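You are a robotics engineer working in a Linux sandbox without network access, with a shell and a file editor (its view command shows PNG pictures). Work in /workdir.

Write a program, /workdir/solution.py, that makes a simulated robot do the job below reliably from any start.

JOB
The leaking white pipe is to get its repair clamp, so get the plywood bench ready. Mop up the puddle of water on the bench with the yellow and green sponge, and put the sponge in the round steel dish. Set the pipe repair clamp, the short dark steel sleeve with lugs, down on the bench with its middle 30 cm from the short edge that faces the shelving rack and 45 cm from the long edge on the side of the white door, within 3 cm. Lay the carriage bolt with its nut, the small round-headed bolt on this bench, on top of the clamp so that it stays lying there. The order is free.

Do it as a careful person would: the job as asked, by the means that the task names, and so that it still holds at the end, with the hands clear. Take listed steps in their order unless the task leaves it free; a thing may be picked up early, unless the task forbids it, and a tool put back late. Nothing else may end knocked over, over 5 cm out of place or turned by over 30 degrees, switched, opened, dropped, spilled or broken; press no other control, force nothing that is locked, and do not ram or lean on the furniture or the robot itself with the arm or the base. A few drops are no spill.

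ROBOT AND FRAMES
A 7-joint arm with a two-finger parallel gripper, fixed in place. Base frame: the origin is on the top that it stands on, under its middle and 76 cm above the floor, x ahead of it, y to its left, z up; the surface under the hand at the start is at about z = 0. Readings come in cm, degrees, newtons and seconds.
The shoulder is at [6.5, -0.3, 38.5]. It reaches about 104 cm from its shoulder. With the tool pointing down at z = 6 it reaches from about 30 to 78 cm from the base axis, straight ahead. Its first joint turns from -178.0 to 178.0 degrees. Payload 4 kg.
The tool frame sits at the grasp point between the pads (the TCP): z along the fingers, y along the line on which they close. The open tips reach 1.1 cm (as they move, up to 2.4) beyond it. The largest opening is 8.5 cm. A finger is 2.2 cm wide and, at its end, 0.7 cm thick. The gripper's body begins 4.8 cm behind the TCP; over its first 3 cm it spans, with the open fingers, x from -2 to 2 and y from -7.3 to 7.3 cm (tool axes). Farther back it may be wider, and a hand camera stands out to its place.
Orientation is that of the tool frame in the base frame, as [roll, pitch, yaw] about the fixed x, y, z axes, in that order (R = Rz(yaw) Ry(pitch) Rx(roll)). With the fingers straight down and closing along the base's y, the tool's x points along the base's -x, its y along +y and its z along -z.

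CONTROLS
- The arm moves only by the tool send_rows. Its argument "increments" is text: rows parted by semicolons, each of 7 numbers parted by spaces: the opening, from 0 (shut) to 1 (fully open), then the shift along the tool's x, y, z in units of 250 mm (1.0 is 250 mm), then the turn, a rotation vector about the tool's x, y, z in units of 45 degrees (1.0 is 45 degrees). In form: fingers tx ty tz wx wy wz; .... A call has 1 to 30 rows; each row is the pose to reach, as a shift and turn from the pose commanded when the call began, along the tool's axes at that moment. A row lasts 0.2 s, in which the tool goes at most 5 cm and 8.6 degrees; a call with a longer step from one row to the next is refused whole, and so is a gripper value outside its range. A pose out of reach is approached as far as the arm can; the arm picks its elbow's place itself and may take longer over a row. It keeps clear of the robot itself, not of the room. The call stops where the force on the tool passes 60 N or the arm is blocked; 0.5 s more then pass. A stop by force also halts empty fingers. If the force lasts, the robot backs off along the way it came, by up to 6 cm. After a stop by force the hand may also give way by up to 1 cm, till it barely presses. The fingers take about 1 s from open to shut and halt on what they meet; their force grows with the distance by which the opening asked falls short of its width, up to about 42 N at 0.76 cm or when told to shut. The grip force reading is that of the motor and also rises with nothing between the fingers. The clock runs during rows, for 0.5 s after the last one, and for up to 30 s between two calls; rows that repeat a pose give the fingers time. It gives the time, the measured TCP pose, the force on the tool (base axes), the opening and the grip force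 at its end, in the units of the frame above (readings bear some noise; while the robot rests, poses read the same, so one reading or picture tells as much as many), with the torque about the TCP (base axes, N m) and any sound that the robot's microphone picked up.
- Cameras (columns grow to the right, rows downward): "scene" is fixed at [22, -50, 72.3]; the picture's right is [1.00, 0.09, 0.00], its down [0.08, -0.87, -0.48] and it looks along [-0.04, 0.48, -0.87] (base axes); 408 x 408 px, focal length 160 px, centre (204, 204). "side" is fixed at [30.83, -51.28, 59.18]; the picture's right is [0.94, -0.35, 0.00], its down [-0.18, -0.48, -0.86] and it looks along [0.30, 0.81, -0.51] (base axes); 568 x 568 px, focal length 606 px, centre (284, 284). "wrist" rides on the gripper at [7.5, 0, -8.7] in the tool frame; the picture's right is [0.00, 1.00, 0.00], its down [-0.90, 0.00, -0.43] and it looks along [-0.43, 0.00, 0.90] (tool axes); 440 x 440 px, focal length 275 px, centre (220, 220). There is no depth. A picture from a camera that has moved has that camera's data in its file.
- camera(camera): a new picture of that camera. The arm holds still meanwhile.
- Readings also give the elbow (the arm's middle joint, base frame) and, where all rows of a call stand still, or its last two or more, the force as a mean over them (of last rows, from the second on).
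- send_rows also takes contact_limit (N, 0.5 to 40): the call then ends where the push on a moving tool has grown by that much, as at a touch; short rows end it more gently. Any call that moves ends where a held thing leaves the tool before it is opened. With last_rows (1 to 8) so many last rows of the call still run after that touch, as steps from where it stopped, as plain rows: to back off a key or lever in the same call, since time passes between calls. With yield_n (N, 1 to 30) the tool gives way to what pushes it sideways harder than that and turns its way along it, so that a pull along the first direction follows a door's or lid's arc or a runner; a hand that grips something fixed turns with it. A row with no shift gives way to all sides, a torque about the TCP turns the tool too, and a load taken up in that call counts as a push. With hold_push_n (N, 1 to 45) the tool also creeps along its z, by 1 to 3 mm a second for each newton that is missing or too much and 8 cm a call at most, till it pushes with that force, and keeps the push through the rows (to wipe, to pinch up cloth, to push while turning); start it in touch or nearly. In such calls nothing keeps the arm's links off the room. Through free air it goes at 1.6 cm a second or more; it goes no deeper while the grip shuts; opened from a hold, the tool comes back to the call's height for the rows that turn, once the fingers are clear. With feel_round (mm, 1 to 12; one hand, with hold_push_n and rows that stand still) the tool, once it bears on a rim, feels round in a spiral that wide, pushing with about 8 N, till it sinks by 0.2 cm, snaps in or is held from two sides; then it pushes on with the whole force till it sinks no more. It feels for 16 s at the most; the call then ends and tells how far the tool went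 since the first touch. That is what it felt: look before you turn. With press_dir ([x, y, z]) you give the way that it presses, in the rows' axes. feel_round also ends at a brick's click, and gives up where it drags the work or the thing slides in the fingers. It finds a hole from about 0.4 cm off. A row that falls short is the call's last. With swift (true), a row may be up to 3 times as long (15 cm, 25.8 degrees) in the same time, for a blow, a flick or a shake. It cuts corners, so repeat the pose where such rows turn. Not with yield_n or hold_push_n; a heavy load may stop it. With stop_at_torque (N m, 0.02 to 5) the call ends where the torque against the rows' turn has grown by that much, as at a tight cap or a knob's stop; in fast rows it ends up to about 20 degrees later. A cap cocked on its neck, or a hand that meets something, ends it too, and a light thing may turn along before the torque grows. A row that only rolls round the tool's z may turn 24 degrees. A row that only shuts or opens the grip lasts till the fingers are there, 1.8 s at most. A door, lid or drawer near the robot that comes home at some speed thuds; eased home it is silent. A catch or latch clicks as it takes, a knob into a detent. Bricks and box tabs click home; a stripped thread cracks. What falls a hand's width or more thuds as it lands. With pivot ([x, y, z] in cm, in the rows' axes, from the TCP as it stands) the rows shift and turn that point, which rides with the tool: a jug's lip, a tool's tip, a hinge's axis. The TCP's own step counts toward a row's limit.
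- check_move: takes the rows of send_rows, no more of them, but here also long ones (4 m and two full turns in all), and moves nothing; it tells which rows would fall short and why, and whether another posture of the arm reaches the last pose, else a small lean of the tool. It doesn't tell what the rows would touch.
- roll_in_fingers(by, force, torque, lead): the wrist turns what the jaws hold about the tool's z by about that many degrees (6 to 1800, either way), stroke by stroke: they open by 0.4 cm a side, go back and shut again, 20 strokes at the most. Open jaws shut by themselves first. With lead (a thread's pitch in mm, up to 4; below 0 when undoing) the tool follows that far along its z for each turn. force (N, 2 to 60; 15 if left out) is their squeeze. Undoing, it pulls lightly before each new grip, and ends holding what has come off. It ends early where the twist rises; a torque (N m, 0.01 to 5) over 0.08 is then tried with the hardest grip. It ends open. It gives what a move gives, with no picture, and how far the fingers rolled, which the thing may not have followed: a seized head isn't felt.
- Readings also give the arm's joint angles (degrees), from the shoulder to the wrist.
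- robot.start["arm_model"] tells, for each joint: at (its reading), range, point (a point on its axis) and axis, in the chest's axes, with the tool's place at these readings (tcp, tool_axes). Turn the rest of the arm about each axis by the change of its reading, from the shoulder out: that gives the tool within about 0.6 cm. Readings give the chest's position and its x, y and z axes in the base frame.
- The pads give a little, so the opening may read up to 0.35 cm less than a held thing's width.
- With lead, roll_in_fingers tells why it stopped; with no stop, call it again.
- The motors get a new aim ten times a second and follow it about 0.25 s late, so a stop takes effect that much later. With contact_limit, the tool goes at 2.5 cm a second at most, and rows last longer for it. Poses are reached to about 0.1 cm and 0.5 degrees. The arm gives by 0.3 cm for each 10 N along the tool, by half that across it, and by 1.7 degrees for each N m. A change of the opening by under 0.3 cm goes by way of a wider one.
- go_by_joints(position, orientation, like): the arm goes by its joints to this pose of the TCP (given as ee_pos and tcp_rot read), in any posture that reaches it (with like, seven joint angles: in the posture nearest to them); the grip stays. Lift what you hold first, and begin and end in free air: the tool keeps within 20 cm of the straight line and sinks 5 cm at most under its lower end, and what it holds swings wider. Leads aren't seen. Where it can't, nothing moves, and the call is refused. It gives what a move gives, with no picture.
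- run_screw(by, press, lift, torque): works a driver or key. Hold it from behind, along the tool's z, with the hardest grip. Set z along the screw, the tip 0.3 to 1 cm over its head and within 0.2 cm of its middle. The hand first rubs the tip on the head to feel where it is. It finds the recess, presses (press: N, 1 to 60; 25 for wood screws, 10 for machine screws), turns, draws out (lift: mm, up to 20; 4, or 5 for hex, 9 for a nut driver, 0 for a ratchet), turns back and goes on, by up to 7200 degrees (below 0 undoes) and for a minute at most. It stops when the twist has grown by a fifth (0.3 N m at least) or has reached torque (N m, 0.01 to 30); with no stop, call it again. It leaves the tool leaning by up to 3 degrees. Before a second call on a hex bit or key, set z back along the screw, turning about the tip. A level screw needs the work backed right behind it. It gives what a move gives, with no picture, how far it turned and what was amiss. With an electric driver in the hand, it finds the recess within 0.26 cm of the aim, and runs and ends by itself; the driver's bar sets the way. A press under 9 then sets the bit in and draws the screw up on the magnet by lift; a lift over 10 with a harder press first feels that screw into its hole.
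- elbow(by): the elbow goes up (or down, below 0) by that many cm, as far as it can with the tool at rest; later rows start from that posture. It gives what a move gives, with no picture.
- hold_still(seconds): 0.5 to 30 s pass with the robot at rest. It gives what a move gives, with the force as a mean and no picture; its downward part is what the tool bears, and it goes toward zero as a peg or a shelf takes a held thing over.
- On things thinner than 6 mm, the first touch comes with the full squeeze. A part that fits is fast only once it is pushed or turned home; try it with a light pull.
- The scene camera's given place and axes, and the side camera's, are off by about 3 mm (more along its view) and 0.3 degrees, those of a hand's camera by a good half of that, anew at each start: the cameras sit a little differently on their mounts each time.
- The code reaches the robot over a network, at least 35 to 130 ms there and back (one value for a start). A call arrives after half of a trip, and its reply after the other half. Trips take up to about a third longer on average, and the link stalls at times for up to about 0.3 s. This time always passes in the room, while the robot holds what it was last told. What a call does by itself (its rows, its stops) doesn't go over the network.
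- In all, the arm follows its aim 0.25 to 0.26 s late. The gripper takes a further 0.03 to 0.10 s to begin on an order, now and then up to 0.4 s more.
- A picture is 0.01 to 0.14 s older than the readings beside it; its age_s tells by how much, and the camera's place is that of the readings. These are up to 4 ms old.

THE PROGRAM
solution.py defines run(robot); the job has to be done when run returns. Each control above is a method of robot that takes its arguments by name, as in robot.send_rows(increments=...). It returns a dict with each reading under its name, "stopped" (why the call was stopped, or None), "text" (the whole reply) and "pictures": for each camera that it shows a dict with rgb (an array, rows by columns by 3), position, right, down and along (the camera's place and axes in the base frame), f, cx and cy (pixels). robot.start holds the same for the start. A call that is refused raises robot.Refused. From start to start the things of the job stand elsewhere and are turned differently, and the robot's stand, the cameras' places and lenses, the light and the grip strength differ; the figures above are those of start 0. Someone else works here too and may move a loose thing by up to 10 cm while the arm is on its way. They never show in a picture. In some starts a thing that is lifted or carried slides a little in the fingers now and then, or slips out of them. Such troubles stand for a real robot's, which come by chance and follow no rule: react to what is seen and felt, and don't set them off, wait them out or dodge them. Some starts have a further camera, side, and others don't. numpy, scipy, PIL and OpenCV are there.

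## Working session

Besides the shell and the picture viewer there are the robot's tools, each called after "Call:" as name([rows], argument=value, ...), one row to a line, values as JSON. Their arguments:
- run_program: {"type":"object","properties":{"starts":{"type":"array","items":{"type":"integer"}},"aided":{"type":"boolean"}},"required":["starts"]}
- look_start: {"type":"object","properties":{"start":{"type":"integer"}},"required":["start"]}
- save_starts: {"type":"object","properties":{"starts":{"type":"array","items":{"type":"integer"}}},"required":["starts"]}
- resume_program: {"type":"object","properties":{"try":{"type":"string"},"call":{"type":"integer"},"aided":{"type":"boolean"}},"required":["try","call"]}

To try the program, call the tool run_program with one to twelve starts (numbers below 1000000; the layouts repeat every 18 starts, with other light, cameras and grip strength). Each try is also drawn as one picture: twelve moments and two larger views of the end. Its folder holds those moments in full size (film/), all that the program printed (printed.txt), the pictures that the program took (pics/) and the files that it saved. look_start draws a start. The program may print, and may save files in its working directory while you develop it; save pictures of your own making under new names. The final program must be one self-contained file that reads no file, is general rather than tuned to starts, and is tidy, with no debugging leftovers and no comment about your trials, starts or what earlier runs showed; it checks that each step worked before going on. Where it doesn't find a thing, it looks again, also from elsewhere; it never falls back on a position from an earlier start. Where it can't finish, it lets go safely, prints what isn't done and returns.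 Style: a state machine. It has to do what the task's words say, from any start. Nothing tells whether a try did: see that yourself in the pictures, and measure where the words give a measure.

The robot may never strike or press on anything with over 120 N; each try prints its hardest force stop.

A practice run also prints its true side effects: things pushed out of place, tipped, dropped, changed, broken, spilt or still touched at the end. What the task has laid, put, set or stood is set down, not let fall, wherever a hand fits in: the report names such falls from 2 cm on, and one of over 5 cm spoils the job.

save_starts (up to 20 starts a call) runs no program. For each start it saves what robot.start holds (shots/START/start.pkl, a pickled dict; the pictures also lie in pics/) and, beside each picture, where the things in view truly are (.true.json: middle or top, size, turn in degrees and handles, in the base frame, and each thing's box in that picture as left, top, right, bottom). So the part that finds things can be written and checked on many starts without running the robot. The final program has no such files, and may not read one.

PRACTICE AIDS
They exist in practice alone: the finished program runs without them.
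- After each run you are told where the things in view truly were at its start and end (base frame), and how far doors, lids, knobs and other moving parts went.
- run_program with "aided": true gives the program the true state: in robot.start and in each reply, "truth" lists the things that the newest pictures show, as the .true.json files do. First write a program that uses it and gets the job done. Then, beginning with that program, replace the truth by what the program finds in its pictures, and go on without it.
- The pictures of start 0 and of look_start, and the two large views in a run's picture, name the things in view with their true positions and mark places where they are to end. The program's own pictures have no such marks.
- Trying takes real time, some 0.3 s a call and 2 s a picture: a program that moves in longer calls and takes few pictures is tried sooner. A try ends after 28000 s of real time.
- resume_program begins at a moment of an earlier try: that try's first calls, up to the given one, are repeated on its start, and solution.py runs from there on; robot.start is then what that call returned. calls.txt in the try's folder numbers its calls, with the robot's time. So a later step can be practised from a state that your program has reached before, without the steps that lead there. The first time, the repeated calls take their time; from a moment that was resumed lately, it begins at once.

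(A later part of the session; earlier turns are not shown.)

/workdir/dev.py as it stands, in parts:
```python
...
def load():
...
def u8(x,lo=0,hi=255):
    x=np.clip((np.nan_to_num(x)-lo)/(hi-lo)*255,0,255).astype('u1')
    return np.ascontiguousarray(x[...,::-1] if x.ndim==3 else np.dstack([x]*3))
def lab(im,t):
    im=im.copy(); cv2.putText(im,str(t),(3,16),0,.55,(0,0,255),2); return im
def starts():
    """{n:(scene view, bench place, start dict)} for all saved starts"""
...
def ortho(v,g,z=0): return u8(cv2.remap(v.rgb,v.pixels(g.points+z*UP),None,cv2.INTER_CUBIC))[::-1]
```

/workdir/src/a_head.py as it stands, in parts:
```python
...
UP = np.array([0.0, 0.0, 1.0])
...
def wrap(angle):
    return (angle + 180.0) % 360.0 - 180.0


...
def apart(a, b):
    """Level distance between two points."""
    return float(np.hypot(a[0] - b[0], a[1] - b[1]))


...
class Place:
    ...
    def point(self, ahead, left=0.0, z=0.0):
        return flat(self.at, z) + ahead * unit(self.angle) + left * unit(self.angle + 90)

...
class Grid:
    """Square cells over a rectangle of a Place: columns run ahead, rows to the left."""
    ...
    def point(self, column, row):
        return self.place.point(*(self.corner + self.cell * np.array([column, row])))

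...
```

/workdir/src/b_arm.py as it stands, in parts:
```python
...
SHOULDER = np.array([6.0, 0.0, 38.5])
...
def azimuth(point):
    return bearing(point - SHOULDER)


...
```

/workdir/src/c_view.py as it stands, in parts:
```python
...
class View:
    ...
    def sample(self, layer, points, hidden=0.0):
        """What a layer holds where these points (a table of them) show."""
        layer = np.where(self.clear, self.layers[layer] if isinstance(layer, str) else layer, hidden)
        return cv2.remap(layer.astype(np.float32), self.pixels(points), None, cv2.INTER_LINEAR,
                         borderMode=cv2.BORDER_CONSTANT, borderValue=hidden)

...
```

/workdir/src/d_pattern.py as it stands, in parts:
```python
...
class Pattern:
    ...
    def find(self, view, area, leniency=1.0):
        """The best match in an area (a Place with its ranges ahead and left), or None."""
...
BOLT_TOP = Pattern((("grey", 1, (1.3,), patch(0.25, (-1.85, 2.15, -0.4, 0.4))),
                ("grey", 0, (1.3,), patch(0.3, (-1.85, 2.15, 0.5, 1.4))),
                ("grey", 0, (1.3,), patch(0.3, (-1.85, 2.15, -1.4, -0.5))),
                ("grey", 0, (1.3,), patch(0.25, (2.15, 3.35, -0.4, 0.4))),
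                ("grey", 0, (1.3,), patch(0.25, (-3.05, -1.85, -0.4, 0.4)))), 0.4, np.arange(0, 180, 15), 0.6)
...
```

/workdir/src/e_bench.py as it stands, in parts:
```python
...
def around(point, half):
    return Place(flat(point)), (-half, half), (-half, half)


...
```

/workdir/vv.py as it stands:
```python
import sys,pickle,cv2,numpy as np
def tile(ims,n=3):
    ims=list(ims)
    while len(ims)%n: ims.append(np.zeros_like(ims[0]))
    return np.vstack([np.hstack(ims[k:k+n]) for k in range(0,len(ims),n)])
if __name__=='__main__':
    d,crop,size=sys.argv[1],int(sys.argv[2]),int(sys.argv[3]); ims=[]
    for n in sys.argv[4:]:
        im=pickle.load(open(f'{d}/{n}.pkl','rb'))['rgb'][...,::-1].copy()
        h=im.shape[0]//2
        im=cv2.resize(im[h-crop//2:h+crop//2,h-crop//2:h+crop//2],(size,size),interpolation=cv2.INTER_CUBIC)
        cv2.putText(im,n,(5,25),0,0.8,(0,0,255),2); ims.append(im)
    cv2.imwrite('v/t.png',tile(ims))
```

Call:
run_program(starts=[48,34], aided=true)

```text
start 48: the program ran to its end; ended at 17 s after 14 calls; force stops 0; side effects: none; picture: runs/014_start48/film.png
truly, at the start (base frame, cm): sponge middle [21.0, 86.1, 1.6]; steel parts dish middle [19.8, 21.8, 2.1], turned -179.0 degrees; pipe repair clamp middle [54.2, 49.7, 0.5], turned -96.0 degrees; plywood bench top top [10.0, 21.0, 0.0], turned -90.0 degrees; carriage bolt middle [42.0, 49.6, 0.9], turned -90.0 degrees; capped plastic pipe middle [55.3, 28.7, 1.7], turned -10.0 degrees; hose connector release collar middle [50.7, 3.9, 1.7], slid to -0.0 (shut 0.0, open 0.4); hose quick connector middle [50.4, 2.5, 1.7], turned -11.0 degrees; red supply valve lever middle [53.4, -6.0, 13.1], turned to 0.0 degrees (shut 0.0, open 90.0); 3/8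 inch hex nut middle [42.0, 51.3, 0.7], turned -90.0 degrees; pipe repair clamp sprung half middle [54.8, 49.6, 3.0], turned to 16.4 degrees (shut 0.0, open 60.0); orange bucket middle [52.7, 28.6, -20.7], turned -128.0 degrees; deep 9/16 inch socket middle [45.1, 60.1, 3.2], turned -78.0 degrees
truly, at the end (base frame, cm): sponge middle [19.1, 81.4, 3.3]; steel parts dish middle [19.8, 21.8, 2.1], turned -179.0 degrees; pipe repair clamp middle [54.2, 49.7, 0.5], turned -96.0 degrees; plywood bench top top [10.0, 21.0, 0.0], turned -90.0 degrees; carriage bolt middle [42.0, 49.6, 0.9], turned -90.0 degrees; short 5/8 inch socket middle [44.2, 65.7, 4.2], turned -90.0 degrees; ratchet square drive middle [44.2, 65.7, 2.8], turned to -0.0 degrees (shut 0.0, open 360.0); deep 9/16 inch socket middle [45.1, 60.1, 3.2], turned -78.0 degrees; 3/8 inch hex nut middle [42.0, 51.3, 0.7], turned -90.0 degrees; ratchet wrench middle [49.5, 70.2, 1.1], turned 40.0 degrees; wrench sliding jaw middle [50.7, 61.8, 0.6], slid to 2.05 (shut 0.0, open 2.2); wrench thumb screw middle [50.9, 64.0, 0.5], turned to 2170.6 degrees (shut 0.0, open 2276.0); adjustable wrench middle [53.7, 66.7, 0.5], turned -138.0 degrees; pipe repair clamp sprung half middle [54.8, 49.6, 3.0], turned to 16.4 degrees (shut 0.0, open 60.0)
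truly, parts that move: hose connector release collar slides from 0 (shut) to 4 (open) mm: -0 at the start, -0 to -0 on the way, -0 at the end; red supply valve lever turns from 0 (shut) to 90 (open) degrees: 0 at the start, 0 to 0 on the way, 0 at the end; pipe repair clamp sprung half turns from 0 (shut) to 60 (open) degrees: 16.4 at the start, 16.4 to 16.4 on the way, 16.4 at the end; ratchet square drive turns from 0 (shut) to 360 (open) degrees: -0 at the start, -0 to -0 on the way, -0 at the end; wrench thumb screw turns from 0 (shut) to 2276 (open) degrees: 2170.6 at the start, 2170.6 to 2170.6 on the way, 2170.6 at the end; wrench sliding jaw slides from 0 (shut) to 22 (open) mm: 20.5 at the start, 20.5 to 20.5 on the way, 20.5 at the end
{'name': 'sponge', 'centre': [21.0, 86.1, 1.6], 'corners': [[26.4, 86.6, 1.7], [18.5, 90.8, 0.3], [15.7, 85.6, 1.8], [23.6, 81.3, 0.3]], 'top_z': 3.2} 87.3968534902716
[20.74551904 84.63927931  5.82070284] 29.50000000000001
hover [19.96 80.67 12.88] [1.4, -0.6, 0.2] [{'name': 'sponge', 'centre': [21.0, 86.1, 1.6], 'corners': [[26.4, 86.6, 1.7], [18.5, 90.8, 0.3], [15.7, 85.6, 1.8], [23.6, 81.3, 0.3]], 'top_z': 3.2}]
True
touch [20.68 84.69  5.4 ] [-0.5, -1.2, 2.2] [{'name': 'sponge', 'centre': [21.1, 86.3, 1.6], 'corners': [[26.4, 86.8, 1.7], [18.5, 91.0, 0.3], [15.7, 85.7, 0.3], [23.6, 81.5, 0.3]], 'top_z': 3.2}]
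drag3 [20.09 81.63  5.4 ] [0.0, 0.9, 2.6] [{'name': 'sponge', 'centre': [20.7, 84.4, 2.9], 'corners': [[26.2, 85.3, 3.2], [18.1, 89.0, 4.6], [15.2, 83.6, 2.4], [23.2, 79.7, 1.4]], 'top_z': 6.5}]
drag8 [19.36 76.78  5.27] [-0.3, 0.4, 1.5] [{'name': 'sponge', 'centre': [19.1, 81.4, 3.3], 'corners': [[23.9, 82.2, 1.3], [14.7, 83.7, 1.4], [14.2, 80.6, 5.2], [23.4, 79.1, 5.1]], 'top_z': 6.5}]
drag18 [17.59 66.95  5.36] [-0.3, -0.3, -0.5] [{'name': 'sponge', 'centre': [19.1, 81.4, 3.3], 'corners': [[23.9, 82.2, 1.3], [14.7, 83.7, 1.4], [14.2, 80.6, 5.2], [23.4, 79.1, 5.1]], 'top_z': 6.5}]
up [16.93 62.95 12.3 ] [-0.2, 0.3, -0.1] [{'name': 'sponge', 'centre': [19.1, 81.4, 3.3], 'corners': [[23.9, 82.2, 1.3], [14.7, 83.7, 1.4], [14.2, 80.6, 5.2], [23.4, 79.1, 5.1]], 'top_z': 6.5}]

start 34: the program ran to its end; ended at 18 s after 14 calls; force stops 0; side effects: none; picture: runs/014_start34/film.png
truly, at the start (base frame, cm): sponge middle [65.6, 61.2, 1.6]; steel parts dish middle [29.9, 8.3, 2.1], turned 33.0 degrees; pipe repair clamp middle [73.5, 3.9, 0.5], turned -141.0 degrees; plywood bench top top [21.9, 14.9, 0.0], turned -135.0 degrees; carriage bolt middle [64.8, 12.5, 0.9], turned -135.0 degrees; 3/8 inch hex nut middle [66.0, 13.7, 0.7], turned -135.0 degrees; deep 9/16 inch socket middle [74.4, 17.7, 3.2], turned -123.0 degrees; short 5/8 inch socket middle [77.7, 22.3, 4.2], turned -135.0 degrees; ratchet square drive middle [77.7, 22.3, 2.8], turned to -0.0 degrees (shut 0.0, open 360.0)
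truly, at the end (base frame, cm): sponge middle [62.2, 58.2, 3.3]; steel parts dish middle [29.9, 8.3, 2.1], turned 33.0 degrees; pipe repair clamp middle [73.5, 3.9, 0.5], turned -141.0 degrees; plywood bench top top [21.9, 14.9, 0.0], turned -135.0 degrees; carriage bolt middle [64.8, 12.5, 0.9], turned -135.0 degrees; short 5/8 inch socket middle [77.7, 22.3, 4.2], turned -135.0 degrees; 3/8 inch hex nut middle [66.0, 13.7, 0.7], turned -135.0 degrees; ratchet square drive middle [77.7, 22.3, 2.8], turned to -0.0 degrees (shut 0.0, open 360.0); deep 9/16 inch socket middle [74.4, 17.7, 3.2], turned -123.0 degrees; ratchet wrench middle [84.7, 21.7, 1.1], turned -5.0 degrees; wrench sliding jaw middle [79.6, 15.0, 0.6], slid to 2.05 (shut 0.0, open 2.2); wrench thumb screw middle [81.2, 16.4, 0.5], turned to 2170.6 degrees (shut 0.0, open 2276.0)
truly, parts that move: ratchet square drive turns from 0 (shut) to 360 (open) degrees: -0 at the start, -0 to -0 on the way, -0 at the end; wrench thumb screw turns from 0 (shut) to 2276 (open) degrees: 2170.6 at the start, 2170.6 to 2170.6 on the way, 2170.6 at the end; wrench sliding jaw slides from 0 (shut) to 22 (open) mm: 20.5 at the start, 20.5 to 20.5 on the way, 20.5 at the end
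{'name': 'sponge', 'centre': [65.6, 61.2, 1.6], 'corners': [[70.8, 59.7, 0.3], [65.0, 66.6, 0.3], [60.4, 62.7, 0.3], [66.2, 55.9, 0.3]], 'top_z': 3.2} 85.42599136094354
[64.73469906 60.31146951  5.82971661] 25.25
hover [62.31 57.88 13.  ] [0.2, -0.9, 0.7] [{'name': 'sponge', 'centre': [65.6, 61.2, 1.6], 'corners': [[70.8, 59.7, 0.3], [65.0, 66.6, 0.3], [60.4, 62.7, 0.3], [66.2, 55.9, 0.3]], 'top_z': 3.2}]
True
touch [64.6  60.35  5.36] [-0.9, -0.9, 2.5] [{'name': 'sponge', 'centre': [65.6, 61.3, 1.6], 'corners': [[70.8, 59.8, 1.8], [65.1, 66.7, 2.9], [60.4, 62.8, 0.3], [66.2, 55.9, 0.4]], 'top_z': 3.2}]
drag3 [62.53 58.27  5.47] [-0.2, 0.6, 3.9] [{'name': 'sponge', 'centre': [64.4, 60.1, 2.7], 'corners': [[69.8, 58.8, 3.5], [63.9, 65.5, 3.9], [59.1, 61.5, 2.1], [65.0, 54.7, 1.9]], 'top_z': 6.0}]
drag8 [58.87 54.5   5.14] [-0.4, 0.5, 0.1] [{'name': 'sponge', 'centre': [62.2, 58.2, 3.3], 'corners': [[64.6, 53.8, 5.1], [66.7, 56.1, 1.4], [59.9, 62.5, 1.3], [57.8, 60.2, 5.2]], 'top_z': 6.5}]
drag18 [52.18 47.44  5.4 ] [0.3, -0.8, -1.4] [{'name': 'sponge', 'centre': [62.2, 58.2, 3.3], 'corners': [[64.6, 53.8, 5.1], [66.7, 56.1, 1.4], [59.9, 62.5, 1.3], [57.8, 60.2, 5.2]], 'top_z': 6.5}]
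up [49.9  45.05 12.67] [-0.3, 0.5, -0.4] [{'name': 'sponge', 'centre': [62.2, 58.2, 3.3], 'corners': [[64.6, 53.8, 5.1], [66.7, 56.1, 1.4], [59.9, 62.5, 1.3], [57.8, 60.2, 5.2]], 'top_z': 6.5}]
```

```bash
cd /workdir && cat > d9.py <<'E'
from dev import *
D=load(); ims=[]
for n,(V,T,B) in D.items():
    for k in('b1','b0'):
        v=V[k]; p=BOLT_TOP.find(v,around(T['carriage bolt']['centre'],6))
        if abs(wrap(p.angle-B.angle))>90: p=replace(p,angle=p.angle+180)
        g=Grid(p,(-3.5,3.5),(-2,2),0.033)
        a=ortho(v,g,1.0); b=u8(v.sample('grey',g.points+UP)[::-1],0,1)
        ims.append(lab(np.vstack([a,b]),f'{n}{k}'))
cv2.imwrite('v/t.png',tile(ims,8))
E
python d9.py
```

```text
(no output)
```

View /workdir/v/t.png

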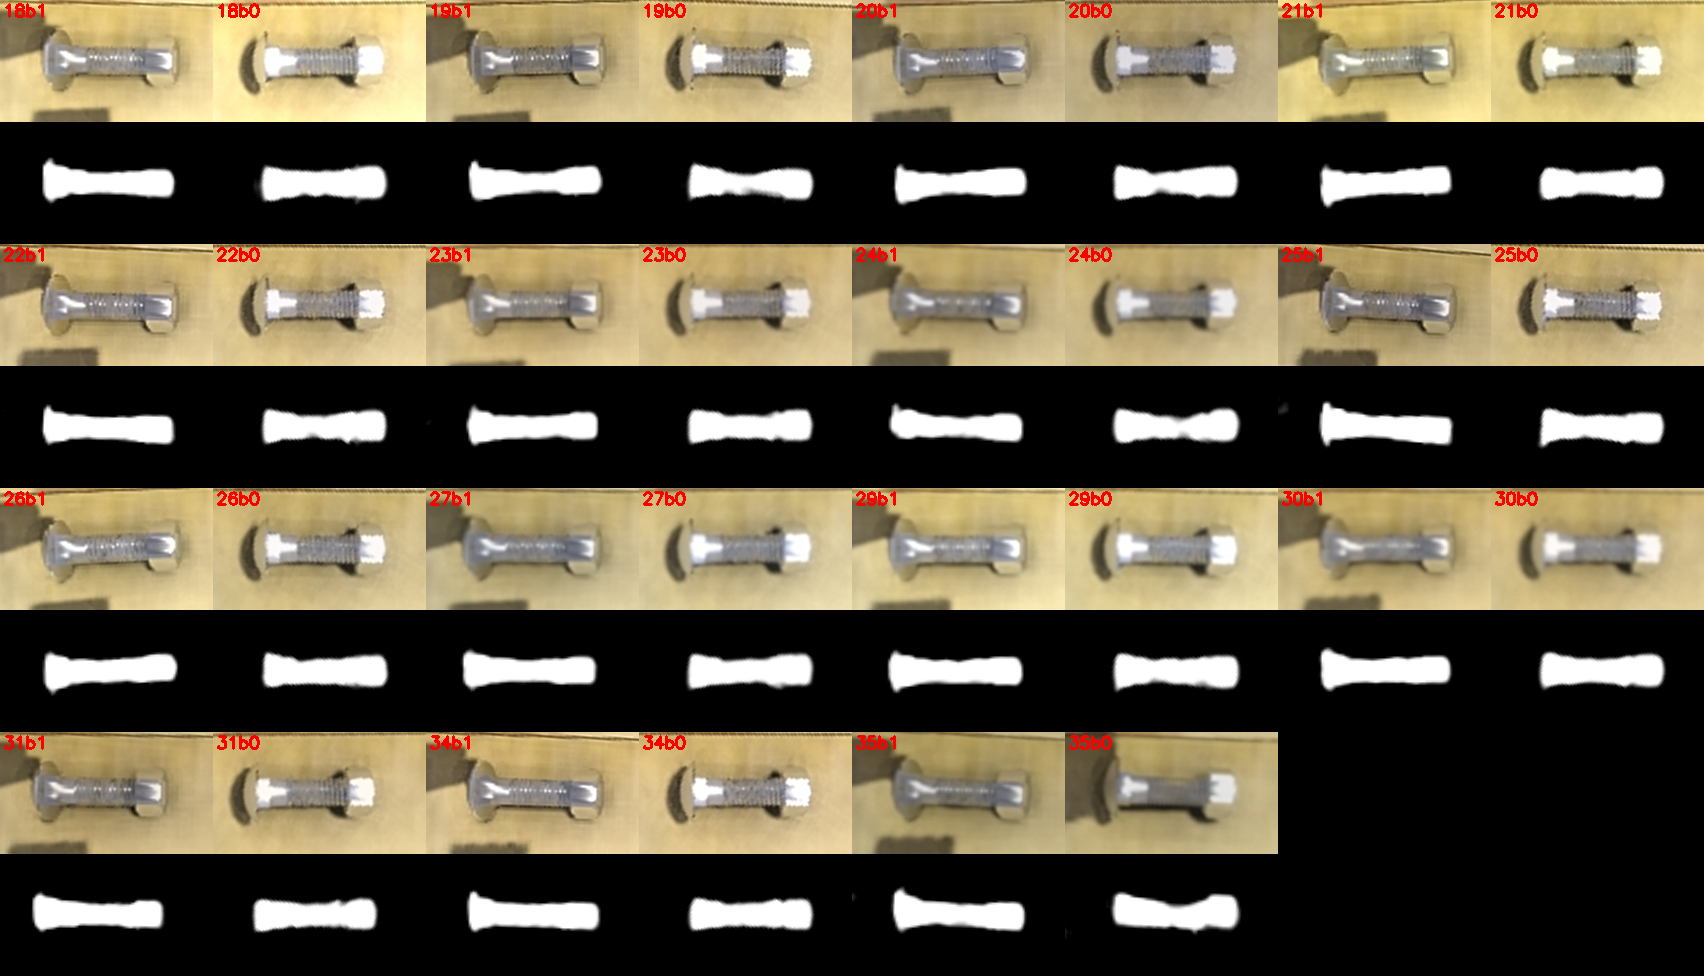

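```bash
cd /workdir && python - <<'E'
from dev import *
S=starts()
for n,(_,B,s) in S.items():
    if n<18: 
        b=B.point(28.6,-32); g=B.point(46,-21.9); c=B.point(28.6,-44.2); p=B.point(15,-40)
        print(n,round(wrap(B.angle-azimuth(b))),'bolt r',round(apart(b,SHOULDER)),'goal r',round(apart(g,SHOULDER)),'clamp r',round(apart(c,SHOULDER)),round(wrap(B.angle-90-azimuth(c))),'puddle r',round(apart(p,SHOULDER)), 'az',round(azimuth(g)),round(azimuth(p)))
E
cat runs/012_start36/events.txt | head -30; sed -n 10,26p runs/012_start36/calls.txt | cut -c1-260
```

```text
0 37 bolt r 63 goal r 73 clamp r 71 -45 puddle r 59 az 23 -6
1 29 bolt r 58 goal r 70 clamp r 64 -52 puddle r 51 az 30 1
2 34 bolt r 67 goal r 78 clamp r 75 -48 puddle r 62 az 24 -3
3 34 bolt r 67 goal r 78 clamp r 75 -48 puddle r 62 az 24 -3
4 34 bolt r 67 goal r 78 clamp r 75 -48 puddle r 62 az 24 -3
5 34 bolt r 67 goal r 78 clamp r 75 -48 puddle r 62 az 24 -3
6 31 bolt r 64 goal r 76 clamp r 71 -51 puddle r 58 az 28 1
7 29 bolt r 58 goal r 70 clamp r 64 -52 puddle r 51 az 30 1
8 32 bolt r 53 goal r 65 clamp r 60 -49 puddle r 48 az 29 -3
9 40 bolt r 59 goal r 69 clamp r 67 -42 puddle r 56 az 21 -10
10 31 bolt r 64 goal r 76 clamp r 71 -51 puddle r 58 az 28 1
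11 31 bolt r 64 goal r 76 clamp r 71 -51 puddle r 58 az 28 1
12 36 bolt r 61 goal r 72 clamp r 69 -46 puddle r 57 az 69 39
13 36 bolt r 62 goal r 73 clamp r 70 -46 puddle r 58 az -66 -95
14 33 bolt r 60 goal r 71 clamp r 67 -48 puddle r 55 az 27 -3
15 27 bolt r 40 goal r 53 clamp r 46 -50 puddle r 34 az 37 -5
16 33 bolt r 60 goal r 71 clamp r 67 -48 puddle r 55 az 27 -3
17 91 bolt r 36 goal r 31 clamp r 48 0 puddle r 46 az 33 -18
> find_bench t=0 cpu=1 pic=0 w=8.53 gf=0.1 z=29.91
> survey t=0 cpu=2 pic=1 w=8.53 gf=0.1 z=29.91
> inspect_water t=15 cpu=20 pic=5 w=8.53 gf=0.0 z=41.84
> find_puddle t=15 cpu=20 pic=5 w=8.53 gf=0.0 z=41.84
> inspect_water t=15 cpu=20 pic=5 w=8.53 gf=0.0 z=41.84
> take_sponge t=38 cpu=21 pic=7 w=8.53 gf=0.1 z=23.24
   send {} z=23.22 aim=23.24 w=8.53 gf=0.1 F=[0.0, -1.0, -0.6] None
   sponge ([53.5, 34.8], 172, np.float64(0.96)) pic=7
   send {'contact_limit': 6.0} z=2.86 aim=2.90 w=8.53 gf=0.0 F=[0.5, -0.6, 0.0] None
   send {} z=3.19 aim=2.86 w=4.90 gf=6.6 F=[0.8, -0.3, 3.5] None
> mop t=49 cpu=22 pic=8 w=4.90 gf=6.6 z=3.19
> recover t=50 cpu=22 pic=8 w=5.92 gf=1.5 z=5.50
   send {'contact_limit': 3.0} z=3.36 aim=1.70 w=4.83 gf=6.2 F=[-0.2, 0.2, 1.8] stopped in row 11: the force on the tool changed by as much as was asked; the commanded pose now lies on the row's line, as far along as the tool got
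   send {} z=3.33 aim=3.36 w=8.52 gf=0.1 F=[-0.2, -0.7, -0.2] None
> inspect_water t=60 cpu=22 pic=8 w=8.52 gf=0.2 z=9.29
> take_sponge t=67 cpu=23 pic=10 w=8.52 gf=0.1 z=23.21
   send {} z=23.17 aim=23.21 w=8.52 gf=0.2 F=[0.7, -0.2, -0.9] None
   sponge ([53.3, 35.0], -8, np.float64(0.97)) pic=10
   send {'contact_limit': 6.0} z=2.84 aim=2.90 w=8.52 gf=0.1 F=[0.1, -0.1, 0.5] None
   send {} z=3.12 aim=2.84 w=4.89 gf=6.7 F=[0.0, -0.7, 2.8] None
> mop t=79 cpu=24 pic=11 w=4.89 gf=6.7 z=3.12
   send {'contact_limit': 3.0} z=3.29 aim=1.70 w=4.83 gf=5.8 F=[-0.6, 0.1, 0.9] stopped in row 11: the force on the tool changed by as much as was asked; the commanded pose now lies on the row's line, as far along as the tool got
> stow_sponge t=110 cpu=24 pic=13 w=4.83 gf=6.1 z=3.27
   dish ([45.2, 15.8], 0, np.float64(0.58)) pic=13
   send {'contact_limit': 3.0} z=4.71 aim=1.70 w=4.83 gf=6.4 F=[0.1, 0.3, 0.8] stopped in row 15: the force on the tool changed by as much as was asked; the commanded pose now lies on the row's line, as far along as the tool got
   send {} z=4.69 aim=4.71 w=7.63 gf=0.1 F=[-0.6, 0.7, 0.2] None
> check_sponge t=124 cpu=25 pic=14 w=7.63 gf=0.0 z=10.64
   dish ([44.8, 15.5], 0, np.float64(0.89)) pic=14
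   sponge ([45.3, 16.0], 22, np.float64(0.62)) pic=15
> inspect_water t=127 cpu=26 pic=16 w=7.63 gf=0.0 z=17.86
10 34.2 s send_rows
11 34.3 s camera
12 37.7 s send_rows
13 37.8 s camera
14 39.5 s send_rows
15 42.3 s send_rows
16 42.4 s camera
17 44.3 s send_rows
18 47.1 s send_rows
19 49.2 s send_rows
20 50.5 s send_rows
21 51.6 s hold_still
22 52.5 s send_rows
23 53.3 s send_rows
24 54.1 s send_rows
25 56.9 s send_rows
26 58.3 s send_rows
```

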